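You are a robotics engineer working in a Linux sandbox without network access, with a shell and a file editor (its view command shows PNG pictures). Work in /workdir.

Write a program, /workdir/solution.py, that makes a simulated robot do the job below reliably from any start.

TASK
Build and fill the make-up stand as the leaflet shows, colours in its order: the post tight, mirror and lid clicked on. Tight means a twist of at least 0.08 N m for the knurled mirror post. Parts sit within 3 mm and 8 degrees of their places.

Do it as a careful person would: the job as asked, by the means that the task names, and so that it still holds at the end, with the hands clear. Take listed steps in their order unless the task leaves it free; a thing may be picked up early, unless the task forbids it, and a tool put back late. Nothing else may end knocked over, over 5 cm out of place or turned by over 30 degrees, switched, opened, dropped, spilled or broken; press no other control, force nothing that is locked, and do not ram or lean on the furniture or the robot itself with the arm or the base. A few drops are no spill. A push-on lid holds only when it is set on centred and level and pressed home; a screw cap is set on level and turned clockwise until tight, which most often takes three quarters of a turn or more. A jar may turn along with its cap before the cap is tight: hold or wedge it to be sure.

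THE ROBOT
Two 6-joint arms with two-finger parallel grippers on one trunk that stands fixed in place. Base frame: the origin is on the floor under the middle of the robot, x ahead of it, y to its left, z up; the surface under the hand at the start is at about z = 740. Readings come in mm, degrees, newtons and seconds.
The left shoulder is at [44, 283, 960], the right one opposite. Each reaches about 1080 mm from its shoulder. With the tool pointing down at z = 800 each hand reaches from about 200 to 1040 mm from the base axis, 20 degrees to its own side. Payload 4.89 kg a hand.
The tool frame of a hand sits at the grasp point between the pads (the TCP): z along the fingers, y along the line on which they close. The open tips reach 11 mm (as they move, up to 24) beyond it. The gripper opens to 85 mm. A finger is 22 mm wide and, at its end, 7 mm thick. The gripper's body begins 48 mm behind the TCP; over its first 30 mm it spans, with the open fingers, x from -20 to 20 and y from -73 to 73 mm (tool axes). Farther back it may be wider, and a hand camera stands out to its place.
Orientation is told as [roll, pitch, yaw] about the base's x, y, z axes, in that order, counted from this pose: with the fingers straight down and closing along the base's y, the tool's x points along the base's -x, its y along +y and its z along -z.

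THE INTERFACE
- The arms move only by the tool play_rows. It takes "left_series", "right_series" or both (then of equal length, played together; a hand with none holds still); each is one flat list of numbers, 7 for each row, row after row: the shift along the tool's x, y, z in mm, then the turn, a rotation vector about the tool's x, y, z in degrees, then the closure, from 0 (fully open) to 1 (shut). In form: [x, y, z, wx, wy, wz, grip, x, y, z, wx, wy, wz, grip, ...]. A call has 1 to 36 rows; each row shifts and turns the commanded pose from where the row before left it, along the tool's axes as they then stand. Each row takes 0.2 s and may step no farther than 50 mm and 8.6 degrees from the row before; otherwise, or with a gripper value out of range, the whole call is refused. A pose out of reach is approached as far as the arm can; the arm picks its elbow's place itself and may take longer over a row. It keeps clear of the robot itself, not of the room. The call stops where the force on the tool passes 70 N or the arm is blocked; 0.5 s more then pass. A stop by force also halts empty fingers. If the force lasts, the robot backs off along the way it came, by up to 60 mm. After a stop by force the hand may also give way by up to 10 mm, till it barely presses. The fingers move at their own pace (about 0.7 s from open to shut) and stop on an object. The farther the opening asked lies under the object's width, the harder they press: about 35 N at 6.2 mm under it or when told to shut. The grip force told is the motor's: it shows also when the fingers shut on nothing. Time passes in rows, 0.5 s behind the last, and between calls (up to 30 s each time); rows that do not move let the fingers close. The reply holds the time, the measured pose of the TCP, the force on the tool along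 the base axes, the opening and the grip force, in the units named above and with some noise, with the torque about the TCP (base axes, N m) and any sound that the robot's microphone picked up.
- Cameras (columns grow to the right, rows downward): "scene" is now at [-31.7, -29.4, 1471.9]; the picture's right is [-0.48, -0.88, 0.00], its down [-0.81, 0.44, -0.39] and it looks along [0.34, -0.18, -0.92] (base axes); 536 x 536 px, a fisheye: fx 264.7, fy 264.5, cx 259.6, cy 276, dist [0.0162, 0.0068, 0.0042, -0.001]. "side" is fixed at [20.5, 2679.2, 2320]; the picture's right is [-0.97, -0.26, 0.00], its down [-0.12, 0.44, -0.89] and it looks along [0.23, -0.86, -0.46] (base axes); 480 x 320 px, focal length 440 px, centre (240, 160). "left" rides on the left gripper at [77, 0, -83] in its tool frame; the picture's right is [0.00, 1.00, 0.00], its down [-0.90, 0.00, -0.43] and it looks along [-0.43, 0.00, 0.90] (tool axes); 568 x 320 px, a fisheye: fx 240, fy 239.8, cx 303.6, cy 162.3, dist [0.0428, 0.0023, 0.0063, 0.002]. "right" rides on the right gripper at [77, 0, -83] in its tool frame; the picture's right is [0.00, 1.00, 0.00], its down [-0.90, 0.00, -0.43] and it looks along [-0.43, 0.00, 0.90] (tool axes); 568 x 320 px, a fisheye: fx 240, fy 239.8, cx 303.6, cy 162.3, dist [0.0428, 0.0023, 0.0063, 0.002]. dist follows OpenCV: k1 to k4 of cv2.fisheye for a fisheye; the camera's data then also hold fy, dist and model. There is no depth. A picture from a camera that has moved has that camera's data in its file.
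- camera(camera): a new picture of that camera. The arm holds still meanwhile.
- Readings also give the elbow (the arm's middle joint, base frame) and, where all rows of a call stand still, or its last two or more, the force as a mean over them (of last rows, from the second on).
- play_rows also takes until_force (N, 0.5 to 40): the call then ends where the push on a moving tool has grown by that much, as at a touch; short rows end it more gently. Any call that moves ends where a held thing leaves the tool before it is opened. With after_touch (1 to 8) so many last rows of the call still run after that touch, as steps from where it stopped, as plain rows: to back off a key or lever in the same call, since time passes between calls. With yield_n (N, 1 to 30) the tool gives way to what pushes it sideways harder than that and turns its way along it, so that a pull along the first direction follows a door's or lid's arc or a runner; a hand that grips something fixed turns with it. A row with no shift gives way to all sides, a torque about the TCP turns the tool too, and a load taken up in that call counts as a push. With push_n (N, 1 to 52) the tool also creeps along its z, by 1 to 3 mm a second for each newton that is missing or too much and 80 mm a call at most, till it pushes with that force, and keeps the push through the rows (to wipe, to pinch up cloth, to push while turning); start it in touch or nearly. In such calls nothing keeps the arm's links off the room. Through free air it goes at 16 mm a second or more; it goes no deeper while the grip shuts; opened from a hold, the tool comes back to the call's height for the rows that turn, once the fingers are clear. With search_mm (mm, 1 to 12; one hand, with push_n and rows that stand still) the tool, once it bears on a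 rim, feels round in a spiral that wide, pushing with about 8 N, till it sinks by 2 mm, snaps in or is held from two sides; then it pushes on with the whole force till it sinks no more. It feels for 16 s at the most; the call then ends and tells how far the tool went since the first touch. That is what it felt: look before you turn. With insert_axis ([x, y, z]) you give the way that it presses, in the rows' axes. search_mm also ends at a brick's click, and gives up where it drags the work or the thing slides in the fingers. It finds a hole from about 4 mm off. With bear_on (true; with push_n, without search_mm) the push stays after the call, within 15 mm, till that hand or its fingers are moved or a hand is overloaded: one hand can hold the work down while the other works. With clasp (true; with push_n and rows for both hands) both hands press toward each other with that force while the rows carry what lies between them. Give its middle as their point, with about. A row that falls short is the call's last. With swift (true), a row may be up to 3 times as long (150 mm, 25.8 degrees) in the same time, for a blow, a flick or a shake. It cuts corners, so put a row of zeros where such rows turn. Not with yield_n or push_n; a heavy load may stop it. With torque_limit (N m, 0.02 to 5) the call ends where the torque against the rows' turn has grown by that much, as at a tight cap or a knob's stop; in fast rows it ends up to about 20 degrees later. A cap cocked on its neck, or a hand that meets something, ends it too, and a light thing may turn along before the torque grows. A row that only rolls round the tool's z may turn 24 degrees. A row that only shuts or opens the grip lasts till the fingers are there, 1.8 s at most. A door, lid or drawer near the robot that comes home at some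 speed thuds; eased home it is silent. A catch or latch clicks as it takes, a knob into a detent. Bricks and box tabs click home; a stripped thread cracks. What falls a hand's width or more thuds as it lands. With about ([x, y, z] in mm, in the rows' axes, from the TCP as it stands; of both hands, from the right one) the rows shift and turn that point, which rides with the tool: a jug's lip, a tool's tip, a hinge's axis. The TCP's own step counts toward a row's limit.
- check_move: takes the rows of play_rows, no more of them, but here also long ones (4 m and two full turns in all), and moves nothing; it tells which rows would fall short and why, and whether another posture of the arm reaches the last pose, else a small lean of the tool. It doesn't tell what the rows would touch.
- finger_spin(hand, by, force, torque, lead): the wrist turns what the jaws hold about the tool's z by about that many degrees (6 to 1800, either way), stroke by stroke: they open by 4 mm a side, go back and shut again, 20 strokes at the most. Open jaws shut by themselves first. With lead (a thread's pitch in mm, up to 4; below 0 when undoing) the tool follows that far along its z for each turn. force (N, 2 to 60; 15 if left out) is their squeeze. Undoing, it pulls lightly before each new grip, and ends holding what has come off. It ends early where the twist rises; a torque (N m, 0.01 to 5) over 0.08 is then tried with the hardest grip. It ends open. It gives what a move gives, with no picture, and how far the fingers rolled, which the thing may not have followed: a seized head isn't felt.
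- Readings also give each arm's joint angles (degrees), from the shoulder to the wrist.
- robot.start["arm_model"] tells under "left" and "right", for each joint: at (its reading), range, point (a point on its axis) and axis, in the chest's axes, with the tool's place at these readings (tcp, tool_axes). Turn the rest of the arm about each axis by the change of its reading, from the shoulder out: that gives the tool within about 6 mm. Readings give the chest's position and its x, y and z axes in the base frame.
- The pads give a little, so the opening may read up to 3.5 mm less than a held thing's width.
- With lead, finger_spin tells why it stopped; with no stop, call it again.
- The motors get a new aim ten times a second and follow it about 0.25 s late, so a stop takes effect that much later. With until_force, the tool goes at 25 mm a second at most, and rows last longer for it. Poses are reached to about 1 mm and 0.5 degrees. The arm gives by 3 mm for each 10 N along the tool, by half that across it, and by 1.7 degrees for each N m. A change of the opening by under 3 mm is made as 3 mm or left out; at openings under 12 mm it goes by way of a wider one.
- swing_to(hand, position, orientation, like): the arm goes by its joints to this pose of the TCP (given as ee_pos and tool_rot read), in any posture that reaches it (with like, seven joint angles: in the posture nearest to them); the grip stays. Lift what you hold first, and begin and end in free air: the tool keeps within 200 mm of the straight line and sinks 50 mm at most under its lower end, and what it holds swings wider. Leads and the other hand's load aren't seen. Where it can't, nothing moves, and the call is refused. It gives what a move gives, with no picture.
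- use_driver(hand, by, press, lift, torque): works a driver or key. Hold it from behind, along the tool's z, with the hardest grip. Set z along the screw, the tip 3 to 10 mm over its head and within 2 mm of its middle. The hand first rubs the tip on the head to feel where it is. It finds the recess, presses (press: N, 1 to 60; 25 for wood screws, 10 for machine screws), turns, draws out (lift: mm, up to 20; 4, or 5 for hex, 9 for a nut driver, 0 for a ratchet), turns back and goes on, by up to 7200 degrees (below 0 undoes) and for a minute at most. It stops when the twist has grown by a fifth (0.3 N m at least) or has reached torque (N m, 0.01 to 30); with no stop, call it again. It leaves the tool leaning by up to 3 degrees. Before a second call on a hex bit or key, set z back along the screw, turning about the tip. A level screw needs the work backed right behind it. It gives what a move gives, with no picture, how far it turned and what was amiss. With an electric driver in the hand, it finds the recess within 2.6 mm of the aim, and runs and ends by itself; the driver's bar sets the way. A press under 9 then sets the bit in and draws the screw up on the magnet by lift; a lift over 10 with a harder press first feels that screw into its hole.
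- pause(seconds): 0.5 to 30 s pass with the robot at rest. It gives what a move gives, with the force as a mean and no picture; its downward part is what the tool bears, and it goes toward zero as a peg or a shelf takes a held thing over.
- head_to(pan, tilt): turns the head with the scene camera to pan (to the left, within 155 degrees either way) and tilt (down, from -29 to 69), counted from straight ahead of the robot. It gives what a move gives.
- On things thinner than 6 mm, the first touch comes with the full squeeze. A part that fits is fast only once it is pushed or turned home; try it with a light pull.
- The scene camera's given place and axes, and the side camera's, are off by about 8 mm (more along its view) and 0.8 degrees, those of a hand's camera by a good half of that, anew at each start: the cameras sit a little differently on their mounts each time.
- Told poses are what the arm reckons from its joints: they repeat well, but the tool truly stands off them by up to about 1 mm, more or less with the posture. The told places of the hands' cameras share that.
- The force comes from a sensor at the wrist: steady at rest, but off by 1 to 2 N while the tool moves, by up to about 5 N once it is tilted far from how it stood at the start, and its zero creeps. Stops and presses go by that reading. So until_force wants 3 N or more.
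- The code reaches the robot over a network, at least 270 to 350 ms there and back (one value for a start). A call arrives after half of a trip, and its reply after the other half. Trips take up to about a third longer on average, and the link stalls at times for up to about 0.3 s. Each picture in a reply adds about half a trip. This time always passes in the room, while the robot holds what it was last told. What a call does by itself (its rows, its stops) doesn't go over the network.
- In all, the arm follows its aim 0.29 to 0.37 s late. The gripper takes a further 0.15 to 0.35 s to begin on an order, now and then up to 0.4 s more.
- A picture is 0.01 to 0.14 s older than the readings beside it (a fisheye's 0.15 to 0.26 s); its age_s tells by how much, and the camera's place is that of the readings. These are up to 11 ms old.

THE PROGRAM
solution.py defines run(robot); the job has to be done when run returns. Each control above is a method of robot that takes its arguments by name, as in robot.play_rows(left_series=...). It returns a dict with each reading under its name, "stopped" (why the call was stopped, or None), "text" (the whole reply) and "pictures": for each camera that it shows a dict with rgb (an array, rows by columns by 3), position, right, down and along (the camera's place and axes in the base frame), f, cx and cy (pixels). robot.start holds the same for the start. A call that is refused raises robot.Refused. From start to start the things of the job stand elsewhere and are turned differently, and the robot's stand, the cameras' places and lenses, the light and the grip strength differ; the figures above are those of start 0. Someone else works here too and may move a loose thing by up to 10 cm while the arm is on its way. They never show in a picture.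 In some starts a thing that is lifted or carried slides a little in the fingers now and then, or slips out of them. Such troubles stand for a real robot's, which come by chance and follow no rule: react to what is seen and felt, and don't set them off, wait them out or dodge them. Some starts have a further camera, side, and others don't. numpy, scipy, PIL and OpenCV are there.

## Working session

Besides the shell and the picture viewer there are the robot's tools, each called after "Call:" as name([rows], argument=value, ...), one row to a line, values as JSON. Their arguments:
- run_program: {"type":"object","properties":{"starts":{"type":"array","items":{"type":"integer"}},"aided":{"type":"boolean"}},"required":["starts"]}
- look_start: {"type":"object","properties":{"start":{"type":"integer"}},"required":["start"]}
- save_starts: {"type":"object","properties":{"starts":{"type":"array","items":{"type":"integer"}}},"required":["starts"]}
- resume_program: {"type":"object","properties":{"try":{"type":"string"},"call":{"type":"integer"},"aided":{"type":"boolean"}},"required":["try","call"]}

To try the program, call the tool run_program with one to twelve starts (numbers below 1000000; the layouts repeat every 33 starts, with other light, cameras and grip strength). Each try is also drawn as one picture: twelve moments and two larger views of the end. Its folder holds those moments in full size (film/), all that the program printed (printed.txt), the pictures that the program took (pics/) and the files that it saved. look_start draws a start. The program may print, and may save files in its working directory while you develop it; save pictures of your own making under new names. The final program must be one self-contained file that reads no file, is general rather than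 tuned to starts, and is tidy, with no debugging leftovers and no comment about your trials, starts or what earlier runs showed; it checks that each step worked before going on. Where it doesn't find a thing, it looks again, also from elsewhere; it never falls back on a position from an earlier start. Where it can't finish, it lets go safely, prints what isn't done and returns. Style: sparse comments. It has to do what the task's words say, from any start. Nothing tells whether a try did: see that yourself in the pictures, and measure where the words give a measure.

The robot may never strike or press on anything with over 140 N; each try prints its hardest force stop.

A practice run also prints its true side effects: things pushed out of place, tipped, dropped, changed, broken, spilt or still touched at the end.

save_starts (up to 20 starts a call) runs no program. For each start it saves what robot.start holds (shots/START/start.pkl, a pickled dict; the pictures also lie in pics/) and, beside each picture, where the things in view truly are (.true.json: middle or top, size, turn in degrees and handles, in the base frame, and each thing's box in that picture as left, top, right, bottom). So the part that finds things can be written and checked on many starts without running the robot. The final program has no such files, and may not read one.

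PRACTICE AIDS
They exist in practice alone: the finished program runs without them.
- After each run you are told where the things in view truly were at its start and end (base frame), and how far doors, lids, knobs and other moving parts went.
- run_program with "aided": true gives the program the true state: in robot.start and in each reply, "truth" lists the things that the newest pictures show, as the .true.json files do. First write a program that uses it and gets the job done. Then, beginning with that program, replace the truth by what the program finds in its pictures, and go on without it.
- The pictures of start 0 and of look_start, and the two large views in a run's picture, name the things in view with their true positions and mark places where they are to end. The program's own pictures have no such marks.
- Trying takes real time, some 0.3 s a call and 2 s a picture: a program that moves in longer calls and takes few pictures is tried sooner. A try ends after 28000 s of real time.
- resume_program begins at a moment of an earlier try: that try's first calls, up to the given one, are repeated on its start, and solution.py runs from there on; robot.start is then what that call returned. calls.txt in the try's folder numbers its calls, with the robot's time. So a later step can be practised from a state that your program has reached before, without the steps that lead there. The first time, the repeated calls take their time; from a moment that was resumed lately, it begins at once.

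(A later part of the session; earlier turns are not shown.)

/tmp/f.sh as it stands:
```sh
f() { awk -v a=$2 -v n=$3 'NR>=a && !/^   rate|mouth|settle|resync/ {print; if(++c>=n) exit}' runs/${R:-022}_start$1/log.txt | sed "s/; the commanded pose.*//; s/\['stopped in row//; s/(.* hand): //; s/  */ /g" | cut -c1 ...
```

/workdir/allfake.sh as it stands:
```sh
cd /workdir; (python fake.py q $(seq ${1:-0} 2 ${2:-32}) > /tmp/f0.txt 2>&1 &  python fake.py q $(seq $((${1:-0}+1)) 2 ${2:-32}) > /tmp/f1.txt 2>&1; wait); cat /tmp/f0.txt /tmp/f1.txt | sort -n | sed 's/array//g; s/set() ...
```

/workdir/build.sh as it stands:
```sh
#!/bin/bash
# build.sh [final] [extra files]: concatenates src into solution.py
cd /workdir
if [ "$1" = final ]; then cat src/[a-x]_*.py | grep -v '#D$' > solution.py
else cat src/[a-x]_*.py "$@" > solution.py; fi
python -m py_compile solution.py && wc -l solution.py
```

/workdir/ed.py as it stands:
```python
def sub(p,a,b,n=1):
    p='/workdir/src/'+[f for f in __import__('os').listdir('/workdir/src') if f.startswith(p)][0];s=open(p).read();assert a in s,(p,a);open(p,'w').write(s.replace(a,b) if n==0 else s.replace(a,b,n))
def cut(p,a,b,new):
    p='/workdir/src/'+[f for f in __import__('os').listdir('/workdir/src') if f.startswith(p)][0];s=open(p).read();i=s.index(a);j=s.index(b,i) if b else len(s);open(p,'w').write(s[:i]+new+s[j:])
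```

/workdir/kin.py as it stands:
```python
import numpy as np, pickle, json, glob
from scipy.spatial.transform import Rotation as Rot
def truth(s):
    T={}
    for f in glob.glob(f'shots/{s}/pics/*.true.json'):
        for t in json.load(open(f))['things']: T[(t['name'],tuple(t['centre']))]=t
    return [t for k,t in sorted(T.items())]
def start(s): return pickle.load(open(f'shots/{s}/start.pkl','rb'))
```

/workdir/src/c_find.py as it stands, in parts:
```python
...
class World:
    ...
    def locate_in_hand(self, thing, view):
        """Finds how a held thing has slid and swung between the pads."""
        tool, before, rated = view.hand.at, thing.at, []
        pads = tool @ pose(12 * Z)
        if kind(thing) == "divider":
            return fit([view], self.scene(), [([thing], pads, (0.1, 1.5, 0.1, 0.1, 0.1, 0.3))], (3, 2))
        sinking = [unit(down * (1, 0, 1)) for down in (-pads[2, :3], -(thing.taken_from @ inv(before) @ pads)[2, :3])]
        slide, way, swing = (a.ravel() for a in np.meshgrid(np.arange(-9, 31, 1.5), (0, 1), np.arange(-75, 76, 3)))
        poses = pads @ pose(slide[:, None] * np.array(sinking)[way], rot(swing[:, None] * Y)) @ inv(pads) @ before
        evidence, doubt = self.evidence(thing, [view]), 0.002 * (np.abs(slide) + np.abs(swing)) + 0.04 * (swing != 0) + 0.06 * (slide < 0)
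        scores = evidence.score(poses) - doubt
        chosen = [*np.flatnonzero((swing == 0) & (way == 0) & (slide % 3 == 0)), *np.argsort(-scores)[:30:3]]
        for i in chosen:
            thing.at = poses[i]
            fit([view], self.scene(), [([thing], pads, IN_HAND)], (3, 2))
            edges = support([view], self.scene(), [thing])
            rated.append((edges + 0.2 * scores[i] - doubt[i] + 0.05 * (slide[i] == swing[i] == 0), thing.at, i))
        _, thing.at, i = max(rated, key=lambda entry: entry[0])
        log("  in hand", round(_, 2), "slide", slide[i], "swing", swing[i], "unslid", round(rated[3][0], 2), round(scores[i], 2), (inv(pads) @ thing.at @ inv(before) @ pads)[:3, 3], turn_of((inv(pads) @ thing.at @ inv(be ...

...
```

```bash
cd /workdir; for d in runs/02[012]_*; do awk -v d=$d '/^place/{n=$2" "$3} /in hand/{ if ($5!="0.0" || $7!="0") print d, NR, n, $3, "sl",$5,"sw",$7,"un",$9, $3-$9}' $d/log.txt; done | sed 's/runs\///' | cut -c1-120; cat runs/02[012]_*/log.txt | grep -c "in hand"
```

```text
021_start113 254 pot right 0.6 sl 24.0 sw 0 un 0.31 0.29
021_start113 279 lid right 0.69 sl 3.0 sw 0 un 0.66 0.03
021_start113 329 orange polish 0.55 sl -3.0 sw 0 un 0.41 0.14
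021_start113 347 pink polish 0.53 sl -3.0 sw 0 un 0.38 0.15
021_start113 464 purple lipstick 0.7 sl 3.0 sw 0 un 0.63 0.07
021_start114 172 post left 0.59 sl 3.0 sw 0 un 0.49 0.1
021_start114 174 post left 0.74 sl 1.5 sw 0 un 0.7 0.04
021_start116 171 post left 0.61 sl 3.0 sw 0 un 0.58 0.03
021_start117 382 purple polish 0.48 sl 3.0 sw 0 un 0.39 0.09
021_start118 177 post left 0.54 sl 3.0 sw 0 un 0.51 0.03
021_start118 423 red lipstick 0.77 sl 3.0 sw 0 un 0.55 0.22
021_start120 209 mirror right 0.7 sl 6.0 sw 0 un 0.69 0.01
021_start122 507 purple polish 0.62 sl 3.0 sw 0 un 0.37 0.25
021_start123 330 pot left 0.57 sl 9.0 sw 0 un 0.07 0.5
021_start123 422 pot left 0.38 sl 16.5 sw -69 un 0.06 0.32
021_start123 425 pot left 0.71 sl -3.0 sw 0 un 0.63 0.08
021_start123 553 pink polish 0.68 sl 6.0 sw 0 un 0.39 0.29
021_start124 179 post left 0.63 sl 1.5 sw 0 un 0.62 0.01
022_start125 1059 pot right 0.78 sl 1.5 sw 0 un 0.77 0.01
022_start125 1314 red lipstick 0.86 sl 1.5 sw 0 un 0.77 0.09
022_start126 595 mirror left 0.62 sl -6.0 sw 0 un 0.55 0.07
022_start126 602 mirror left 0.61 sl 9.0 sw 0 un 0.59 0.02
022_start126 1284 purple polish 0.4 sl -3.0 sw 0 un 0.27 0.13
022_start126 1287 purple polish 0.49 sl 1.5 sw 0 un 0.49 0
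022_start127 761 pot right 0.68 sl 3.0 sw 0 un 0.4 0.28
022_start127 904 red polish 0.56 sl 1.5 sw 0 un 0.56 0
022_start127 1146 orange polish 0.6 sl 0.0 sw 6 un 0.6 0
022_start127 1197 orange polish 0.79 sl 16.5 sw 0 un 0.29 0.5
022_start127 1262 orange polish 0.66 sl 4.5 sw 0 un 0.38 0.28
022_start127 1381 pink polish 0.58 sl -1.5 sw 6 un 0.51 0.07
022_start127 1398 pink polish 0.58 sl 1.5 sw 0 un 0.52 0.06
022_start127 1485 pink polish 0.67 sl 1.5 sw 0 un 0.65 0.02
022_start127 1600 pink polish 0.56 sl 3.0 sw 0 un 0.37 0.19
022_start128 547 mirror left 0.54 sl 9.0 sw 0 un 0.45 0.09
022_start128 1062 purple polish 0.7 sl 3.0 sw 0 un 0.39 0.31
022_start129 495 post left 0.44 sl -4.5 sw -3 un 0.37 0.07
022_start129 552 post left 0.39 sl -1.5 sw 0 un 0.35 0.04
022_start129 1148 lid right 0.48 sl 7.5 sw -15 un 0.46 0.02
022_start129 1370 red lipstick 0.88 sl 3.0 sw 3 un 0.84 0.04
022_start129 1473 red lipstick 0.67 sl 0.0 sw -3 un 0.52 0.15
022_start130 664 post left 0.42 sl 3.0 sw 0 un 0.28 0.14
022_start130 729 post left 0.49 sl 0.0 sw 3 un 0.48 0.01
022_start130 1118 orange polish 0.66 sl 15.0 sw 0 un 0.3 0.36
022_start131 561 mirror left 0.69 sl 3.0 sw 0 un 0.66 0.03
022_start131 564 mirror left 0.77 sl 4.5 sw 0 un 0.76 0.01
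022_start131 571 mirror left 0.79 sl 3.0 sw 0 un 0.78 0.01
022_start131 1160 orange lipstick 0.77 sl 1.5 sw 0 un 0.75 0.02
022_start131 1220 pink lipstick 0.88 sl 3.0 sw 0 un 0.39 0.49
022_start142 431 post left 0.28 sl 6.0 sw 0 un 0.27 0.01
022_start142 436 post left 0.38 sl 9.0 sw 0 un 0.36 0.02
022_start142 488 post right 0.61 sl -3.0 sw 0 un 0.56 0.05
022_start142 676 cup left 0.96 sl 3.0 sw 0 un 0.86 0.1
022_start142 1067 pink polish 0.75 sl 1.5 sw 0 un 0.74 0.01
022_start143 430 post left 0.33 sl 22.5 sw 0 un 0.14 0.19
022_start143 673 cup left 0.73 sl -3.0 sw 0 un 0.55 0.18
022_start155 374 mirror right 0.77 sl 3.0 sw 0 un 0.74 0.03
022_start155 733 purple polish 0.66 sl 1.5 sw -3 un 0.57 0.09
757
```

```bash
cd /workdir; export OMP_NUM_THREADS=1; python - <<'E'
from ed import *
sub('c_','+ 0.04 * (swing != 0)','+ 0.07 * (swing != 0)')
E
./build.sh; time timeout 570 bash allfake.sh 2>&1 | cut -c1-170
```

```text
2204 solution.py
0 ok sim 827 cpu 33 picks 19 [('base', 18.9, (([-60., -15.]), -15), [])] 
1 ok sim 770 cpu 35 picks 19 [('base', 20.8, (([-45.,   0.]), -45), [])] 
2 ok sim 892 cpu 29 picks 21 [('rack', 11.2, (([-30.,   0.]), 0), []), ('base', 15.8, (([-30.,  15.]), 15), [])] 
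3 ok sim 782 cpu 23 picks 18 [] 
4 ok sim 835 cpu 23 picks 19 [] 
5 ok sim 793 cpu 18 picks 19 [] 
6 ok sim 776 cpu 39 picks 19 [('base', 24.1, (([-105.,  -15.]), 0), [])] 
7 ok sim 831 cpu 60 picks 20 [('base', 33.2, (([-120.,   45.]), 45), ['cup'])] 
8 ok sim 866 cpu 28 picks 21 [] 
9 ok sim 745 cpu 17 picks 19 [] 
10 ok sim 833 cpu 19 picks 20 [('rack', 10.4, (([-30.,   0.]), 0), [])] 
11 ok sim 783 cpu 17 picks 18 [] 
12 ok sim 753 cpu 16 picks 18 [] 
13 ok sim 835 cpu 29 picks 21 [('rack', 12.4, (([-45.,  15.]), 0), []), ('base', 19.1, (([-75., -30.]), -30), [])] 
14 ok sim 798 cpu 18 picks 18 [] 
15 ok sim 768 cpu 17 picks 18 [] 
16 ok sim 853 cpu 26 picks 21 [('rack', 11.2, (([-30.,   0.]), 0), [])] 
17 ok sim 792 cpu 21 picks 20 [] {'the right hand has no room there'}
18 ok sim 829 cpu 29 picks 20 [] {'the left arm finds no clear way'}
19 ok sim 852 cpu 35 picks 20 [] 
20 ok sim 739 cpu 19 picks 18 [] 
21 ok sim 801 cpu 19 picks 18 [] 
22 ok sim 754 cpu 18 picks 18 [] 
23 ok sim 844 cpu 53 picks 20 [('base', 22.8, (([-75.,  45.]), -30), [])] 
24 ok sim 741 cpu 17 picks 18 [] 
25 ok sim 793 cpu 41 picks 19 [('base', 23.6, (([-45.,  15.]), -15), [])] 
26 ok sim 799 cpu 32 picks 19 [('base', 16.4, (([-45., -15.]), 15), [])] 
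27 ok sim 815 cpu 44 picks 20 [('base', 21.2, (([-45., -15.]), 30), [])] 
28 ok sim 800 cpu 28 picks 19 [('base', 18.3, (([-60.,   0.]), -15), [])] 
29 ok sim 795 cpu 30 picks 19 [('base', 18.3, (([-45.,   0.]), 30), [])] 
30 ok sim 842 cpu 33 picks 20 [('base', 18.3, (([-60.,   0.]), -30), [])] 
31 ok sim 755 cpu 19 picks 18 [] 
32 ok sim 805 cpu 22 picks 18 [] 
real	7m59.340s
user	14m53.208s
sys	0m7.609s
```

```bash
cd /workdir; ./build.sh x_drop.py; cp -r src /tmp/src_ctx5; free -m | head -2; df -h /workdir | tail -1
```

```text
2256 solution.py
               total        used        free      shared  buff/cache   available
Mem:            3984         359        3415          13         445        3625
/dev/vda        252G  5.4G   76G   7% /
```

Call:
run_program(starts=[132,145,146,148,149,150,151,153], aided=true)

```text
start 132: the program ran to its end; ended at 2504 s after 906 calls; force stops 0; side effects: none; picture: runs/023_start132/film.png
truly, at the start (base frame, mm): bamboo stand base middle [867.0, -53.0, 755.0], turned -141.0 degrees; long divider middle [971.0, 280.0, 763.0], turned -66.0 degrees; short divider middle [914.0, 298.0, 763.0], turned -66.0 degrees; short divider middle [873.0, 280.0, 763.0], turned -66.0 degrees; short divider middle [833.0, 262.0, 763.0], turned -66.0 degrees; black brush cup middle [658.0, 57.0, 783.0], turned 36.0 degrees; teal cotton pot middle [941.0, -292.0, 768.0], turned 58.0 degrees; red lipstick middle [705.0, -544.0, 776.0], turned -131.0 degrees; red nail polish middle [661.0, -153.0, 776.0], turned 49.0 degrees; orange lipstick middle [746.0, -319.0, 776.0], turned 25.0 degrees; orange nail polish middle [694.0, -375.0, 776.0], turned -120.0 degrees; pink lipstick middle [965.0, -365.0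, 776.0], turned -14.0 degrees; pink nail polish middle [662.0, -302.0, 776.0], turned -86.0 degrees; purple lipstick middle [694.0, -471.0, 776.0], turned -140.0 degrees; purple nail polish middle [657.0, -213.0, 776.0], turned 22.0 degrees; knurled mirror post middle [732.0, 172.0, 751.0], turned 101.0 degrees
truly, at the end (base frame, mm): bamboo stand base middle [809.0, -38.0, 755.0], turned -96.0 degrees; long divider middle [677.0, -1.0, 742.0], turned -131.0 degrees; short divider middle [913.0, 298.0, 763.0], turned -66.0 degrees; short divider middle [872.0, 279.0, 763.0], turned -66.0 degrees; short divider middle [833.0, 262.0, 763.0], turned -66.0 degrees; black brush cup middle [858.0, 66.0, 796.0], turned -167.0 degrees; teal cotton pot middle [837.0, -148.0, 781.0], turned 54.0 degrees; red lipstick middle [766.0, 20.0, 790.0], turned -119.0 degrees; red nail polish middle [801.0, 17.0, 790.0], turned 145.0 degrees; orange lipstick middle [763.0, -15.0, 790.0], turned -18.0 degrees; orange nail polish middle [799.0, -19.0, 790.0], turned -56.0 degrees; pink lipstick middle [759.0, -51.0, 790.0], turned 23.0 degrees; pink nail polish middle [795.0, -55.0, 790.0], turned -31.0 degrees; purple lipstick middle [755.0, -86.0, 790.0], turned 143.0 degrees; purple nail polish middle [791.0, -91.0, 790.0], turned 76.0 degrees; knurled mirror post middle [858.0, -43.0, 791.0], turned 144.0 degrees
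8 drops; ['long divider', 'mirror']

start 145: the program ran to its end; ended at 3792 s after 1286 calls; force stops 0; side effects: mstand polish orange on the floor; picture: runs/023_start145/film.png
truly, at the start (base frame, mm): bamboo stand base middle [889.0, -16.0, 755.0], turned -40.0 degrees; long divider middle [1000.0, 236.0, 763.0], turned -103.0 degrees; short divider middle [965.0, 285.0, 763.0], turned -103.0 degrees; short divider middle [921.0, 295.0, 763.0], turned -103.0 degrees; short divider middle [879.0, 304.0, 763.0], turned -103.0 degrees; black brush cup middle [677.0, 100.0, 783.0], turned -112.0 degrees; teal cotton pot middle [701.0, -230.0, 768.0], turned -175.0 degrees; red lipstick middle [627.0, -245.0, 776.0], turned 98.0 degrees; red nail polish middle [644.0, -162.0, 776.0], turned 41.0 degrees; orange lipstick middle [772.0, -210.0, 776.0], turned 133.0 degrees; orange nail polish middle [648.0, -381.0, 776.0], turned -131.0 degrees; pink lipstick middle [719.0, -300.0, 776.0], turned -5.0 degrees; pink nail polish middle [666.0, -304.0, 776.0], turned 129.0 degrees; purple lipstick middle [840.0, -233.0, 776.0], turned 167.0 degrees; purple nail polish middle [865.0, -455.0, 776.0], turned 29.0 degrees; knurled mirror post middle [709.0, 237.0, 751.0], turned -94.0 degrees
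truly, at the end (base frame, mm): bamboo stand base middle [816.0, -44.0, 755.0], turned -70.0 degrees; long divider middle [972.0, 144.0, 742.0], turned -105.0 degrees; short divider middle [920.0, 301.0, 763.0], turned -103.0 degrees; short divider middle [876.0, 310.0, 763.0], turned -103.0 degrees; short divider middle [834.0, 320.0, 763.0], turned -103.0 degrees; black brush cup middle [816.0, 70.0, 796.0], turned 167.0 degrees; teal cotton pot middle [890.0, -131.0, 781.0], turned -176.0 degrees; red lipstick middle [751.0, -11.0, 790.0], turned 111.0 degrees; red nail polish middle [784.0, 3.0, 790.0], turned 45.0 degrees; orange lipstick middle [764.0, -44.0, 790.0], turned -57.0 degrees; orange nail polish middle [553.0, -379.0, 14.0], turned -92.0 degrees; pink lipstick middle [797.0, -36.0, 774.0], turned 160.0 degrees; pink nail polish middle [810.0, -65.0, 790.0], turned 129.0 degrees; purple lipstick middle [777.0, -79.0, 774.0], turned 42.0 degrees; purple nail polish middle [823.0, -100.0, 790.0], turned -103.0 degrees; knurled mirror post middle [863.0, -27.0, 791.0], turned -51.0 degrees
9 drops; ['long divider', 'orange polish', 'pink lipstick']

start 146: the program ran to its end; ended at 3693 s after 1282 calls; force stops 0; side effects: mstand mirror on the floor; picture: runs/023_start146/film.png
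truly, at the start (base frame, mm): bamboo stand base middle [737.0, -147.0, 755.0], turned 50.0 degrees; long divider middle [848.0, 168.0, 763.0], turned -94.0 degrees; short divider middle [806.0, 211.0, 763.0], turned -94.0 degrees; short divider middle [761.0, 214.0, 763.0], turned -94.0 degrees; short divider middle [718.0, 218.0, 763.0], turned -94.0 degrees; black brush cup middle [637.0, 138.0, 783.0], turned 78.0 degrees; teal cotton pot middle [965.0, -236.0, 768.0], turned 20.0 degrees; red lipstick middle [613.0, -431.0, 776.0], turned -27.0 degrees; red nail polish middle [685.0, -388.0, 776.0], turned 73.0 degrees; orange lipstick middle [827.0, -348.0, 776.0], turned -82.0 degrees; orange nail polish middle [806.0, -561.0, 776.0], turned -63.0 degrees; pink lipstick middle [779.0, -415.0, 776.0], turned -117.0 degrees; pink nail polish middle [950.0, -305.0, 776.0], turned -120.0 degrees; purple lipstick middle [737.0, -461.0, 776.0], turned 86.0 degrees; purple nail polish middle [911.0, -437.0, 776.0], turned 177.0 degrees; knurled mirror post middle [918.0, 75.0, 751.0], turned 178.0 degrees
truly, at the end (base frame, mm): bamboo stand base middle [729.0, -143.0, 755.0], turned 50.0 degrees; long divider middle [752.0, -162.0, 769.0], turned -130.0 degrees; short divider middle [752.0, -162.0, 769.0], turned -40.0 degrees; short divider middle [729.0, -190.0, 769.0], turned 140.0 degrees; short divider middle [775.0, -134.0, 769.0], turned -39.0 degrees; black brush cup middle [629.0, -199.0, 796.0], turned 73.0 degrees; teal cotton pot middle [767.0, -33.0, 781.0], turned 13.0 degrees; red lipstick middle [613.0, -431.0, 776.0], turned -27.0 degrees; red nail polish middle [703.0, -192.0, 790.0], turned 66.0 degrees; orange lipstick middle [827.0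, -348.0, 776.0], turned -82.0 degrees; orange nail polish middle [726.0, -164.0, 790.0], turned -2.0 degrees; pink lipstick middle [795.0, -447.0, 751.0], turned -153.0 degrees; pink nail polish middle [750.0, -138.0, 790.0], turned -64.0 degrees; purple lipstick middle [737.0, -461.0, 776.0], turned 87.0 degrees; purple nail polish middle [911.0, -437.0, 776.0], turned 177.0 degrees; knurled mirror post middle [690.0, -111.0, 791.0], turned -158.0 degrees
11 drops; ['mirror', 'time']

start 148: the program ran to its end; ended at 3930 s after 1369 calls; force stops 0; side effects: mstand stick purple on the floor; picture: runs/023_start148/film.png
truly, at the start (base frame, mm): bamboo stand base middle [773.0, -109.0, 755.0], turned -95.0 degrees; long divider middle [967.0, 166.0, 763.0], turned -103.0 degrees; short divider middle [932.0, 215.0, 763.0], turned -103.0 degrees; short divider middle [888.0, 224.0, 763.0], turned -103.0 degrees; short divider middle [846.0, 234.0, 763.0], turned -103.0 degrees; black brush cup middle [662.0, 174.0, 783.0], turned -172.0 degrees; teal cotton pot middle [909.0, -167.0, 768.0], turned -116.0 degrees; red lipstick middle [620.0, -433.0, 776.0], turned 0.0 degrees; red nail polish middle [911.0, -63.0, 776.0], turned 136.0 degrees; orange lipstick middle [810.0, -320.0, 776.0], turned 143.0 degrees; orange nail polish middle [590.0, -357.0, 776.0], turned -61.0 degrees; pink lipstick middle [858.0, -391.0, 776.0], turned -36.0 degrees; pink nail polish middle [620.0, -277.0, 776.0], turned -68.0 degrees; purple lipstick middle [942.0, -403.0, 776.0], turned 63.0 degrees; purple nail polish middle [865.0, -324.0, 776.0], turned -180.0 degrees; knurled mirror post middle [709.0, 80.0, 752.0], turned 5.0 degrees
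truly, at the end (base frame, mm): bamboo stand base middle [765.0, -107.0, 755.0], turned -96.0 degrees; long divider middle [736.0, -105.0, 769.0], turned -96.0 degrees; short divider middle [736.0, -104.0, 769.0], turned 174.0 degrees; short divider middle [739.0, -69.0, 769.0], turned 175.0 degrees; short divider middle [730.0, -141.0, 784.0], turned 174.0 degrees; black brush cup middle [815.0, -4.0, 796.0], turned 150.0 degrees; teal cotton pot middle [795.0, -218.0, 781.0], turned -97.0 degrees; red lipstick middle [723.0, -48.0, 790.0], turned 115.0 degrees; red nail polish middle [758.0, -52.0, 790.0], turned -133.0 degrees; orange lipstick middle [721.0, -85.0, 790.0], turned -72.0 degrees; orange nail polish middle [755.0, -89.0, 790.0], turned -71.0 degrees; pink lipstick middle [716.0, -121.0, 790.0], turned -86.0 degrees; pink nail polish middle [752.0, -124.0, 790.0], turned 121.0 degrees; purple nail polish middle [748.0, -160.0, 790.0], turned -168.0 degrees; knurled mirror post middle [815.0, -112.0, 791.0], turned -134.0 degrees; round stand mirror middle [815.0, -112.0, 868.0], turned -97.0 degrees
14 drops; ['third short divider', 'purple lipstick']

start 149: the program ran to its end; ended at 2506 s after 904 calls; force stops 0; side effects: none; picture: runs/023_start149/film.png
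truly, at the start (base frame, mm): bamboo stand base middle [859.0, 135.0, 755.0], turned -91.0 degrees; long divider middle [955.0, 385.0, 763.0], turned -90.0 degrees; short divider middle [910.0, 425.0, 763.0], turned -90.0 degrees; short divider middle [865.0, 425.0, 763.0], turned -90.0 degrees; short divider middle [822.0, 425.0, 763.0], turned -90.0 degrees; black brush cup middle [668.0, 205.0, 783.0], turned 116.0 degrees; teal cotton pot middle [984.0, 48.0, 768.0], turned 13.0 degrees; red lipstick middle [712.0, -350.0, 776.0], turned 30.0 degrees; red nail polish middle [737.0, 177.0, 776.0], turned -33.0 degrees; orange lipstick middle [705.0, 10.0, 776.0], turned -99.0 degrees; orange nail polish middle [1039.0, -138.0, 776.0], turned 147.0 degrees; pink lipstick middle [976.0, -287.0, 776.0], turned -70.0 degrees; pink nail polish middle [915.0, -79.0, 776.0], turned -75.0 degrees; purple lipstick middle [710.0, -173.0, 776.0], turned 106.0 degrees; purple nail polish middle [785.0, -158.0, 776.0], turned -84.0 degrees; knurled mirror post middle [865.0, 563.0, 751.0], turned 153.0 degrees
truly, at the end (base frame, mm): bamboo stand base middle [858.0, 134.0, 755.0], turned -91.0 degrees; long divider middle [828.0, 135.0, 769.0], turned -92.0 degrees; short divider middle [828.0, 135.0, 769.0], turned 179.0 degrees; short divider middle [829.0, 171.0, 769.0], turned 178.0 degrees; short divider middle [827.0, 99.0, 769.0], turned 179.0 degrees; black brush cup middle [901.0, 241.0, 796.0], turned 89.0 degrees; teal cotton pot middle [895.0, 25.0, 781.0], turned 136.0 degrees; red lipstick middle [812.0, 189.0, 790.0], turned 63.0 degrees; red nail polish middle [848.0, 189.0, 790.0], turned -26.0 degrees; orange lipstick middle [810.0, 152.0, 790.0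], turned -35.0 degrees; orange nail polish middle [846.0, 152.0, 790.0], turned 165.0 degrees; pink lipstick middle [810.0, 116.0, 790.0], turned -8.0 degrees; pink nail polish middle [847.0, 116.0, 790.0], turned -106.0 degrees; purple lipstick middle [810.0, 81.0, 790.0], turned -25.0 degrees; purple nail polish middle [845.0, 79.0, 790.0], turned -64.0 degrees; knurled mirror post middle [908.0, 133.0, 791.0], turned 114.0 degrees
8 drops; []

start 150: the program ran to its end; ended at 4188 s after 1444 calls; force stops 0; side effects: mstand pot on the floor; picture: runs/023_start150/film.png
truly, at the start (base frame, mm): bamboo stand base middle [834.0, 75.0, 755.0], turned 83.0 degrees; long divider middle [949.0, 366.0, 763.0], turned -99.0 degrees; short divider middle [911.0, 413.0, 763.0], turned -99.0 degrees; short divider middle [866.0, 420.0, 763.0], turned -99.0 degrees; short divider middle [824.0, 426.0, 763.0], turned -99.0 degrees; black brush cup middle [715.0, 348.0, 783.0], turned 110.0 degrees; teal cotton pot middle [627.0, 5.0, 768.0], turned -86.0 degrees; red lipstick middle [755.0, -300.0, 776.0], turned 72.0 degrees; red nail polish middle [797.0, -145.0, 776.0], turned -137.0 degrees; orange lipstick middle [872.0, -179.0, 776.0], turned 100.0 degrees; orange nail polish middle [649.0, -358.0, 776.0], turned -8.0 degrees; pink lipstick middle [757.0, -349.0, 776.0], turned -76.0 degrees; pink nail polish middle [698.0, 229.0, 776.0], turned 132.0 degrees; purple lipstick middle [897.0, -289.0, 776.0], turned 15.0 degrees; purple nail polish middle [669.0, -78.0, 776.0], turned 179.0 degrees; knurled mirror post middle [621.0, 215.0, 751.0], turned 142.0 degrees
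truly, at the end (base frame, mm): bamboo stand base middle [817.0, 84.0, 755.0], turned 81.0 degrees; long divider middle [846.0, 79.0, 769.0], turned -99.0 degrees; short divider middle [846.0, 79.0, 769.0], turned 171.0 degrees; short divider middle [852.0, 115.0, 769.0], turned 171.0 degrees; black brush cup middle [759.0, -16.0, 796.0], turned -35.0 degrees; teal cotton pot middle [156.0, -781.0, 28.0], turned -100.0 degrees; red lipstick middle [855.0, 23.0, 790.0], turned -18.0 degrees; red nail polish middle [819.0, 29.0, 790.0], turned -137.0 degrees; orange lipstick middle [862.0, 58.0, 790.0], turned 4.0 degrees; orange nail polish middle [660.0, 77.0, 776.0], turned -170.0 degrees; pink lipstick middle [867.0, 95.0, 790.0], turned 104.0 degrees; pink nail polish middle [833.0, 101.0, 790.0], turned -115.0 degrees; purple lipstick middle [907.0, 107.0, 750.0], turned 168.0 degrees; purple nail polish middle [838.0, 135.0, 790.0], turned 76.0 degrees; knurled mirror post middle [767.0, 92.0, 791.0], turned 16.0 degrees; round stand mirror middle [767.0, 92.0, 868.0], turned -99.0 degrees
11 drops; ['pot', 'orange polish']

start 151: the program ran to its end; ended at 2890 s after 1009 calls; force stops 0; side effects: none; picture: runs/023_start151/film.png
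truly, at the start (base frame, mm): bamboo stand base middle [841.0, -19.0, 755.0], turned 20.0 degrees; long divider middle [942.0, 263.0, 763.0], turned -93.0 degrees; short divider middle [899.0, 305.0, 763.0], turned -93.0 degrees; short divider middle [855.0, 308.0, 763.0], turned -93.0 degrees; short divider middle [812.0, 311.0, 763.0], turned -93.0 degrees; black brush cup middle [699.0, 253.0, 783.0], turned 9.0 degrees; teal cotton pot middle [767.0, -418.0, 768.0], turned 101.0 degrees; red lipstick middle [656.0, -356.0, 776.0], turned -157.0 degrees; red nail polish middle [884.0, -244.0, 776.0], turned -80.0 degrees; orange lipstick middle [617.0, 131.0, 776.0], turned -74.0 degrees; orange nail polish middle [959.0, -306.0, 776.0], turned -84.0 degrees; pink lipstick middle [716.0, -325.0, 776.0], turned -41.0 degrees; pink nail polish middle [650.0, -252.0, 776.0], turned 39.0 degrees; purple lipstick middle [834.0, -390.0, 776.0], turned -172.0 degrees; purple nail polish middle [810.0, -237.0, 776.0], turned 11.0 degrees; knurled mirror post middle [624.0, 203.0, 751.0], turned 164.0 degrees
truly, at the end (base frame, mm): bamboo stand base middle [774.0, -36.0, 755.0], turned 63.0 degrees; long divider middle [801.0, -49.0, 769.0], turned -117.0 degrees; short divider middle [801.0, -49.0, 769.0], turned 153.0 degrees; short divider middle [785.0, -81.0, 769.0], turned 153.0 degrees; short divider middle [817.0, -17.0, 769.0], turned 153.0 degrees; black brush cup middle [690.0, -114.0, 796.0], turned 26.0 degrees; teal cotton pot middle [787.0, 79.0, 781.0], turned 120.0 degrees; red lipstick middle [792.0, -105.0, 790.0], turned -161.0 degrees; red nail polish middle [760.0, -89.0, 790.0], turned -101.0 degrees; orange lipstick middle [809.0, -73.0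, 790.0], turned -93.0 degrees; orange nail polish middle [777.0, -59.0, 790.0], turned -134.0 degrees; pink lipstick middle [825.0, -42.0, 790.0], turned -169.0 degrees; pink nail polish middle [795.0, -25.0, 790.0], turned -173.0 degrees; purple lipstick middle [840.0, -9.0, 790.0], turned 140.0 degrees; purple nail polish middle [811.0, 8.0, 790.0], turned 15.0 degrees; knurled mirror post middle [730.0, -13.0, 791.0], turned -17.0 degrees
10 drops; []

start 153: the program ran to its end; ended at 3802 s after 1354 calls; force stops 0; side effects: none; picture: runs/023_start153/film.png
truly, at the start (base frame, mm): bamboo stand base middle [770.0, -175.0, 755.0], turned -175.0 degrees; long divider middle [872.0, 231.0, 763.0], turned -88.0 degrees; short divider middle [826.0, 270.0, 763.0], turned -88.0 degrees; short divider middle [781.0, 268.0, 763.0], turned -88.0 degrees; short divider middle [738.0, 266.0, 763.0], turned -88.0 degrees; black brush cup middle [624.0, 174.0, 783.0], turned 118.0 degrees; teal cotton pot middle [813.0, -504.0, 768.0], turned -32.0 degrees; red lipstick middle [716.0, -338.0, 776.0], turned -118.0 degrees; red nail polish middle [1005.0, -249.0, 776.0], turned -69.0 degrees; orange lipstick middle [701.0, -382.0, 776.0], turned -168.0 degrees; orange nail polish middle [966.0, -307.0, 776.0], turned -98.0 degrees; pink lipstick middle [650.0, -505.0, 776.0], turned -49.0 degrees; pink nail polish middle [622.0, -321.0, 776.0], turned -174.0 degrees; purple lipstick middle [853.0, -384.0, 776.0], turned 77.0 degrees; purple nail polish middle [977.0, -528.0, 776.0], turned 148.0 degrees; knurled mirror post middle [851.0, 3.0, 751.0], turned 145.0 degrees
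truly, at the end (base frame, mm): bamboo stand base middle [770.0, -169.0, 755.0], turned -175.0 degrees; long divider middle [767.0, -140.0, 769.0], turned 5.0 degrees; short divider middle [767.0, -140.0, 769.0], turned 95.0 degrees; short divider middle [803.0, -137.0, 769.0], turned -85.0 degrees; short divider middle [731.0, -143.0, 769.0], turned -86.0 degrees; black brush cup middle [880.0, -201.0, 796.0], turned -171.0 degrees; teal cotton pot middle [665.0, -218.0, 781.0], turned -29.0 degrees; red lipstick middle [820.0, -116.0, 790.0], turned 130.0 degrees; red nail polish middle [822.0, -153.0, 790.0], turned 137.0 degrees; orange lipstick middle [784.0, -119.0, 790.0], turned -67.0 degrees; orange nail polish middle [786.0, -156.0, 790.0], turned -150.0 degrees; pink lipstick middle [650.0, -505.0, 776.0], turned -49.0 degrees; pink nail polish middle [751.0, -158.0, 790.0], turned 111.0 degrees; purple lipstick middle [853.0, -384.0, 776.0], turned 77.0 degrees; purple nail polish middle [714.0, -162.0, 790.0], turned -174.0 degrees; knurled mirror post middle [774.0, -219.0, 791.0], turned 90.0 degrees
13 drops; ['time']
```

```bash
cd /workdir; python dr.py 023
```

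```text
023_start132
   S long L139 k25 1.09 898 -107 751 93 p !divider_down*2 p h !divider_down*6 FAIL
   D mirror 22 28 L319 k55 0.79 890 -77 760 101 !be_taken*8 FAIL
   - L728 k133 !click_on p
023_start145
   D long 10 25 L111 k21 1.28 974 143 742 90 !be_taken*8 FAIL
   D mirror 4 17 L570 k90 0.86 852 219 801 0 p*2 h !click_on
   - L825 k131 !click_on p
   S orange polish L909 k148 -0.25 798 -33 790 0 !be_found*3 FAIL
   D purple lipstick 34 38 L1287 k265 0.53 776 -80 774 76 !be_taken*7 FAIL
023_start146
   D second short 6 27 L229 k49 0.78 812 157 756 90 p !short_divider p !short_divider p !short_divider p*2 h p
   D mirror 24 26 L637 k128 0.11 572 -172 781 76 !be_found*2 FAIL
   D lid 7 25 L1180 k221 1.35 783 -345 752 0 p !click_on
023_start148
   - L351 k68 !the_frame !divider_down*8 FAIL
   D mirror 0 21 L441 k87 0.96 826 138 801 0 p !click_on
   D lid 8 13 L595 k116 1.31 771 -286 752 0 p !click_on
   D red polish 5 22 L657 k129 0.99 943 42 754 90 p*2 !clear_way p !room_there p !room_there p !room_there p
   D purple lipstick 14 22 L1084 k229 -0.07 839 -106 850 90 !be_found*3 FAIL
023_start149
   - L303 k65 !click_on p
   - L418 k79 !room_there p*2
   - L558 k105 !click_on p*3
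023_start150
   D first short 0 26 L149 k31 0.79 913 416 762 9 p !go_in p
   D mirror 10 23 L474 k102 0.93 816 240 793 0 p !click_on
   D pot 14 30 L623 k127 -0.22 794 197 781 180 !be_found*3 FAIL
   D purple lipstick 18 25 L1162 k259 0.73 907 107 749 91 p !orange_lipstick p !clear_way p*4 FAIL
023_start151
   - L346 k80 !click_on p
   D lid 0 42 L492 k101 1.35 659 -533 752 1 p !click_on
   D pink lipstick 8 22 L866 k168 1.13 700 -240 750 90 p*2 !it_was p
023_start153
   S long L66 k16 0.79 874 233 762 0 p
   D third short 0 26 L552 k104 0.73 743 264 761 9 p h p h !go_in p
   D mirror 0 22 L758 k147 0.86 785 174 800 0 p !click_on
   - L986 k183 !click_on p
   S red polish L1049 k196 0.79 928 -161 754 88 p*5
```

```bash
cd /workdir; . /tmp/f.sh; R=023; f 148 335 45; f 132 128 75
```

```text
 seated second short divider 0.62 0.53 [0.49 0.19 0.28] 0.3
pick third short divider left 3.5 tilt 0 yaw 76 [807.42 221.88 786.17]
 look 65 left 993.4 [807.8 222.2 894.6]
 track rack 0.64 [ 0.13 0.23 -0. ]
 look 66 left 999.6 [808.2 222.1 821.6]
 track rack 0.56 [ 0.18 0.26 -0. ]
 gripped 4.0 [-0.01 -1.22 0.07] [ 0. -0.6 -0.4]
place third short divider left 1.9 yaw -5 [ 734.4 -143.18 754. ]
 look 67 left 1022.9 [ 717. -141.5 846.4]
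 track base 0.69 [-0.67 0.72 0. ]
 look 68 left 1027.4 [ 717.2 -142.2 829.5]
 track base 0.65 [-0.36 -0.02 0. ]
 wiped (7, 7) [ 2.56 -0.27 6.4 ] [ 0.38 0.54 10.6 ] [ 0.01 -0.1 -0.02]
 left 1046.6 [ 716.4 -150.1 821.6] [-0.3 -0.5 1.3] 4.0 []
 lowered [ -1.73 -8.44 -13.5 ]
 lowered [ 0. 0. -13.1] [-0.6 1.1 13.2]
TROUBLE the third short divider does not bear on the frame
TROUBLE there is no place to put the third short divider down
TROUBLE there is no place to put the third short divider down
TROUBLE there is no place to put the third short divider down
TROUBLE there is no place to put the third short divider down
TROUBLE there is no place to put the third short divider down
TROUBLE there is no place to put the third short divider down
TROUBLE there is no place to put the third short divider down
TROUBLE there is no place to put the third short divider down
FAIL third short divider Trouble('there is no place to put the third short divider down')
 left 1070.7 [ 716.2 -141.5 808.3] [-0.3 -0.7 0.5] 4.0 []
pick post left 2.1 tilt 0 yaw 4 [712.98 81.28 769.91]
 look 69 left 1099.5 [713.9 81.1 811.8]
 track post 0.59 [ 0.25 -0.5 0. ]
 gripped 16.7 [-0.9 -0.26 -0.09] [-0.6 -0.8 -0.4]
place post left 1.4 yaw -90 [700. 136.14 757.51]
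 look 70 left 1115.0 [701.1 93.8 793.8]
 in hand 0.73 slide 0.0 swing 0 unslid 0.73 0.64 [-0.14 -1.04 -0.14] [ 0.01 0.04 -0.01]
 look 71 left 1119.8 [702. 93.4 776.3]
 in hand 0.61 slide 0.0 swing 0 unslid 0.61 0.55 [-0.11 0.03 -0.08] [0. 0.03 0.06]
 left 1127.6 [701.8 94. 770.1] [-0.7 -0.4 0.3] 16.7 []
 lowered [ 0.08 0.8 -0.32]
pick post left 9.4 tilt 49 yaw -90 [700. 77.01 766.92]
 look 72 left 1139.3 [701.1 77.1 803.4]
locate post 0.9 (array([697., 100., 752.]), 98)
 elsewhere 0.44 0.51 [-6.4 0.07 0. ]
 track post 0.44 [-5.37 0.22 0. ]
 gripped 16.7 [-0.06 1.11 0.13] [ 1.2 0.4 -0.9]
place post left 4.8 yaw 30 [700. 100. 740.]

 notch [0.86 0.73]
locate long divider 1.14 (array([820., 161., 750.]), 89)
pick long divider left 4.7 tilt 14 yaw -81 [823.19 138.78 769.51]
 look 24 left 306.9 [823.4 138.3 805. ]
 track long divider 0.92 [ 0.42 -0.24 0. ]
 notch [0.92 0.72]
 gripped 30.0 [-1.14 0.39 3.33] [0.7 0.9 0.9]
 left 323.7 [ 719.2 47.6 1007.7] [-0.1 -0.7 0.2] 23.1 ['heard: thud', 'stopped in row 28 the held thing left the tool
TROUBLE the long divider slipped out of the fingers
 look 25 left 328.2 [698.7 24.9 930. ]
 look 26 left 334.1 [696.2 43.5 930.5]
 look 27 left 339.9 [713.6 49.9 929.8]
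 notch [0.87 0.76]
locate long divider 1.09 (array([ 898., -107., 751.]), 93)
 look 28 right 365.0 [ 900. -121.3 858.9]
 look 29 right 373.2 [ 884.3 -113. 860.1]
 look 30 right 379.2 [890.7 -94.5 860.5]
 notch [0.8 0.66]
locate long divider 1.15 (array([ 896., -105., 752.]), 96)
pick long divider right 4.8 tilt 14 yaw -39 [ 907.42 -111.4 771.49]
 look 31 right 397.1 [ 909.9 -109.2 806.7]
 track long divider 0.85 [0.27 0.15 0. ]
 notch [0.85 0.69]
 gripped 30.0 [-0.54 0.34 3.89] [ 1.2 -0.8 0. ]
TROUBLE there is no place to put the long divider down
TROUBLE there is no place to put the long divider down
 right 413.3 [ 913.8 -105.1 852.3] [ 0.6 -1. -0.5] 22.8 5 the held thing left the tool
 look 32 right 420.8 [ 900.6 -112.6 929.9]
 look 33 right 426.7 [ 887.9 -102.6 930.1]
 look 34 right 432.5 [890.3 -85.4 929.8]
 notch [0.84 0.7 ]
locate long divider 1.1 (array([ 883., -116., 753.]), 90)
 look 35 right 447.4 [ 885.8 -131.1 862.2]
 look 36 right 453.1 [ 869.1 -120.8 862. ]
 look 37 right 459.0 [ 875.9 -103. 862.3]
 notch [0.79 0.65]
locate long divider 1.09 (array([ 884., -116., 753.]), 91)
pick long divider left 8.4 tilt 11 yaw -13 [ 827.75 -102.54 784.5 ]
 look 38 left 487.9 [ 827.6 -102. 819.2]
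 track long divider 0.88 [ 1.85 -1.58 0. ]
 notch [0.88 0.74]
 left 494.6 [ 829.7 -103.9 783.2] [0.1 0.2 1.6] 44.1 []
 gripped 30.0 [ 0.1 0.26 -0.43] [0.2 0. 0.4]
handover [ 0.36 -0.61 -0.7 ] [-0.24 0.67 -0.7 ]
 look 39 right 513.9 [ 698.8 -48.8 1042.9]
 held out 0.84 [-1.08 2.22 0.17] [ 0.69 -0.75 -0.42]
 gripped 3.9 [-1.1 0.58 -1.07] [-1.1 1.3 0.8]
TROUBLE there is no place to put the long divider down
TROUBLE there is no place to put the long divider down
TROUBLE there is no place to put the long divider down
TROUBLE there is no place to put the long divider down
TROUBLE there is no place to put the long divider down
TROUBLE there is no place to put the long divider down
FAIL long divider Trouble('there is no place to put the long divider down')
 right 547.3 [683.9 -10. 787.1] [-1.3 1.4 0.2] 3.9 []
pick post left 9.5 tilt 49 yaw 29 [751.53 181.91 765.6 ]
 look 40 left 571.2 [752.8 182.3 803.4]
 track post 0.65 [ 0.14 0.9 -0. ]
 gripped 16.8 [-0.79 0.17 -1.05] [-0.4 1.6 0.4]
place post left 4.5 yaw 0 [700. 180. 740.]
 look 41 left 590.8 [684. 180.1 821.3]
 in hand 0.8 slide 0.0 swing 0 unslid 0.8 0.22 [-0.27 -0.45 -0.09] [-0.01 -0.08 0.04]
 look 42 left 595.8 [683.3 180.2 804.4]
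 in hand 0.71 slide 0.0 swing 0 unslid 0.71 0.29 [-0.07 -0.13 -0.02] [-0.01 -0.03 0.03]
 left 603.2 [683.5 180. 798.1] [ 1.7 -1.2 1.1] 16.8 []
 lowered [-0.86 -0.59 -0.83]
pick post right 1.4 tilt 0 yaw 30 [700. 180. 796.24]
 look 43 right 627.5 [699.4 180.3 852.2]
 track post 0.56 [-1.08 -0.15 -0. ]
 gripped 16.8 [ 0.7 0.81 -0.46] [ 0.4 -0.2 0.5]
DROP post 12 14 642.5 [856. -42. 825.]
TROUBLE the post was dropped
 look 44 right 649.8 [861.1 -55.9 930.3]
 look 45 right 655.7 [842.9 -47.8 930.5]
 look 46 right 661.5 [848. -29.6 930. ]
```

```bash
cd /workdir; cat dev.py; cat tv.py; cat rb.py; cat sh.py; export OMP_NUM_THREADS=1; python tv.py 023_start148 65 69 short base 2>&1 | cut -c1-200
```

```text
import pickle,glob,json,sys,time
exec(''.join(open(f).read() for f in sorted(glob.glob('/workdir/src/[a-x]_*.py'))))
from mont import mont
from kin import truth
np.set_printoptions(precision=2,suppress=True,linewidth=170)
TEX=pickle.load(open('/workdir/texcal.pkl','rb'))
def mount_of(x): return pose(x[:3],rot(x[3:6]))
def loadview(f,hand,mount):
    d=pickle.load(open(f,'rb'));r=d['r']
    return View(d['p'],mount,pose(r[hand+'_ee_pos'],Rotation.from_euler('xyz',r[hand+'_tool_rot'],degrees=True).as_matrix()@DOWN),r[hand+'_width'])
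def survey(s,cal=True,names='s0 s1 s2 s3'):
    V=[]
    for h in SIDES:
        m=mount_of(TEX[s,h]) if cal else np.eye(4)
        V+=[loadview(f'runs/006_start{s}/{h}_{n}.pkl',h,m) for n in names.split()]
    return V
def true_things(s):
    out=[]
    for t in truth(s):
        n=t['name'];k={'bamboo stand base':'base','black brush cup':'cup','teal cotton pot':'pot'}.get(n,n.replace(' nail',''))
        if k in SHAPES: out.append(Thing(k,SHAPES[k],standing(*t['centre'][:2],t['yaw'],748 if 'divider' in k else 740)))
        if k=='long divider':
            r=out[-1].at@pose((0,-65,-8));out+=[Thing('rack',SHAPES['rack'],r),Thing('mirror',SHAPES['mirror'],r@standing(55,-30,90,8))]
    return out
def overlay(v,things,k=2,hand=True):
    im=cv2.resize(np.clip(v.image*175,0,255).astype(np.uint8),None,fx=k,fy=k,interpolation=cv2.INTER_CUBIC)
    things=[t for t in things if t.at is not None]+[v.hand]
    for t in things[:None if hand else -1]:
        P=apply(t.at,t.shape.outline(apply(inv(t.at),v.eye))[0])[::2]
        d=cast(things,v.eye,unit(P-v.eye))[0];uv=v.project(P[d>norm(P-v.eye)-2]);uv=uv[v.inside(uv)]
        uv=np.round((uv+.5)*k-.5).astype(int);im[uv[:,1],uv[:,0]]=(0,255,0) if t is not v.hand else (0,200,255)
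    return im
def crop(im,v,p,r,k=2):
    c=((v.project(np.asarray(p,float))+.5)*k).astype(int);r=int(r*k);im=np.pad(im,((r,r),(r,r),(0,0)));c=np.clip(c,0,np.array(im.shape[1::-1])-2*r);return im[c[1]:c[1]+2*r,c[0]:c[0]+2*r]
def log(*w): print(*w)
def first_look(V):
    W=World();R={};W.table=Table(V)
    for t in (W.base,W.rack):
        R[t.name]=W.locate(t,V);W.calibrate(V,(8,5,3,2))
    for t in W.things.values():
        if t.at is None: R[t.name]=W.locate(t,V)
    W.calibrate(V,(4,3,2))
    return W,R
def looks(run):
    L=[]
    with open(f'/workdir/runs/{run}/looks.pkl','rb') as f:
        while 1:
            try: L.append(pickle.load(f))
            except EOFError: return L
def view_of(d,mount=None):
    v=View.__new__(View);v.told=d['told'];v.mount=d['mount'].copy() if mount is None else mount;v.focal,v.middle,v.dist=d['lens'];v.hand=Thing('hand',hand_shape(round(d['width'])),d['tool']);v.raw=cv2.imdecode(d['jpg'],1);v.limit=np.array(v.raw.shape[1::-1])-1;return v
def world_of(d,front=567):
    W=World();W.carrier={}
    for n,a in d['things'].items(): W.things[n].at=a
    for t in W.scene():
        for c in (W.base,W.rack):
            if t not in (W.base,W.rack) and c.at is not None and footprint_gaps(c,c.at,t.centre[None])[0]==0: W.carrier[t]=c
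    W.table=Table.__new__(Table);W.table.front,W.table.left,W.table.right=front,650,-650
    return W
def flip(im): return im[::-1,::-1]
"""tv.py run i j : truth against belief (before the look) for held thing and base"""
from dev import *
NAMES={'bamboo stand base':'base','black brush cup':'cup','teal cotton pot':'pot','knurled mirror post':'post','round stand mirror':'mirror','bamboo pot lid':'lid'}
def true_of(d,name,W):
    c=[t for t in d['truth'] or [] if name.endswith(NAMES.get(t['name'],t['name'].replace(' nail','')))]
    return min(c,key=lambda t:norm(np.array(t['centre'])-W.things[name].centre)) if c and W.things[name].at is not None else None
if __name__=='__main__':
  L=looks(sys.argv[1])
  for i in range(int(sys.argv[2]),int(sys.argv[3])+1):
    d=L[i];W=world_of(d);out=[i,d['side'][0]]
    for n in ['base']+([d['held'][0]] if d['held'] else [])+sys.argv[4:]:
        t=true_of(d,n,W)
        if t: T=W.things[n];out+=[n[:9],((np.array(t['centre'])-T.centre)@d['tool'][:3,:3]).round(1),round((t['yaw']-yaw_of(T.at)+90)%180-90,1),'tilt',t['tilt'],round(angle(T.at[:3,2],Z)),'|']
    print(*out)
"""rb.py [v] from to | ids: random drop poses on the stand-in"""
from pb import *
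import os
def arranged(n):
    p=f'/tmp/arr{n}.pkl'
    f,J=fake.fake_job(n)
    if not os.path.exists(p):
        J.arrange();pickle.dump({k:t.at for k,t in J.world.things.items()},open(p,'wb'));f,J=fake.fake_job(n)
    for k,a in pickle.load(open(p,'rb')).items(): J.world.things[k].at=a
    J.arranged=True;return f,J
def make(i):
    f,J=arranged(i%33);W=J.world;g=np.random.default_rng(i);parts=list(J.seats);k=g.integers(len(parts));T=parts[k]
    for t in parts[:k]: t.at=J.seats[t].at;W.carrier[t]=W.base
    W.carrier.pop(T,None);a,b=T.centre,J.seats[T].at[:3,3];O=W.scene(T);fl=Floor(O);sk=T.shape.skin(2)[0]
    while 1:
        p=a+(b-a)*np.clip(g.uniform(0,1.4),0,1)+g.normal(0,g.choice((20,60,120)),3);R=RESTS[kind(T)]
        ax=rot(g.uniform(0,360)*Z)@rot((g.choice([t for t in R if 45<abs(t)<140]) if g.random()<.8 else g.choice(R))*X)
        at=fl.settle(sk,pose(p-ax@T.shape.centre,ax)[None])[0];P=apply(at,sk);c=apply(at,T.shape.centre)
        if W.table.margin(P).min()<0 or clearance(P[None]+Z,0*sk[:,0],W.fixtures)[0]<.5: continue
        touch=P[P[:,2]-fl.heights[fl.cells(P)]<1.5]
        if P[:,2].min()>772 or norm(touch[:,:2].mean(0)-c[:2])>T.shape.size*(.6 if kind(T) in('post','mirror','polish','lid') and P[:,2].min()<741 else .3): continue
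        if P[:,2].min()<741 and g.random()<.5:
            d=np.r_[unit(g.normal(size=2)),0]
            for s in range(0,150,2):
                if clearance((P+d*(s+2)+Z)[None],0*sk[:,0],O+W.fixtures,table_factor=9)[0]<.3:
                    if W.table.margin(P+d*s).min()>0: at=shifted(at,d*s)
                    break
        T.at=unrolled(T,at);return f,J,T
def rand(i):
    f,J,T=make(i);d=(apply(inv(J.world.base.at),T.centre).round().tolist(),round(T.centre[0]),round(angle(T.at[:3,2],Z)));return go(f,J,T,(i,)+d)
if __name__=='__main__':
    A=sys.argv[1:];verbose='v' in A;quiet(verbose);A=[a for a in A if a!='v']
    S=range(*map(int,A[0].split('-'))) if '-' in A[0] else list(map(int,A))
    summary(list(map(rand,S)) if verbose else multiprocessing.Pool(2).map(rand,S,1))
"""sh.py run cols k x0 x1 y0 y1 idx... : crops of looks with overlays (negative idx = no overlay)"""
from dev import *
L=looks(sys.argv[1]);cols,k,x0,x1,y0,y1=map(int,sys.argv[2:8]);ims=[]
for i in sys.argv[8:]:
    d=L[abs(int(i))];v=view_of(d);W=world_of(d)
    im=overlay(v,[] if i[0]=='-' else W.scene(),k,False)
    ims.append(flip(im[y0*k:y1*k,x0*k:x1*k]))
mont(ims,'/tmp/m.png',cols)
65 l base [ 0.  -0.7 -0.2] -0.2 tilt 0 0 | base [ 0.  -0.7 -0.2] -0.2 tilt 0 0 |
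66 l base [ 0.  -0.7 -0.2] -0.2 tilt 0 0 | base [ 0.  -0.7 -0.2] -0.2 tilt 0 0 |
67 l base [-0.7 -0.1 -0.1] -0.2 tilt 0 0 | third sho [ 2.  -0.3  0.3] -0.5 tilt 0 0 | base [-0.7 -0.1 -0.1] -0.2 tilt 0 0 |
68 l base [-1.4 -0.8 -0.1] -0.3 tilt 0 0 | third sho [ 2.2 -0.4  0.4] -0.6 tilt 0 0 | base [-1.4 -0.8 -0.1] -0.3 tilt 0 0 |
69 l base [-1.7 -1.  -0.1] -0.2 tilt 0 0 | base [-1.7 -1.  -0.1] -0.2 tilt 0 0 |
```

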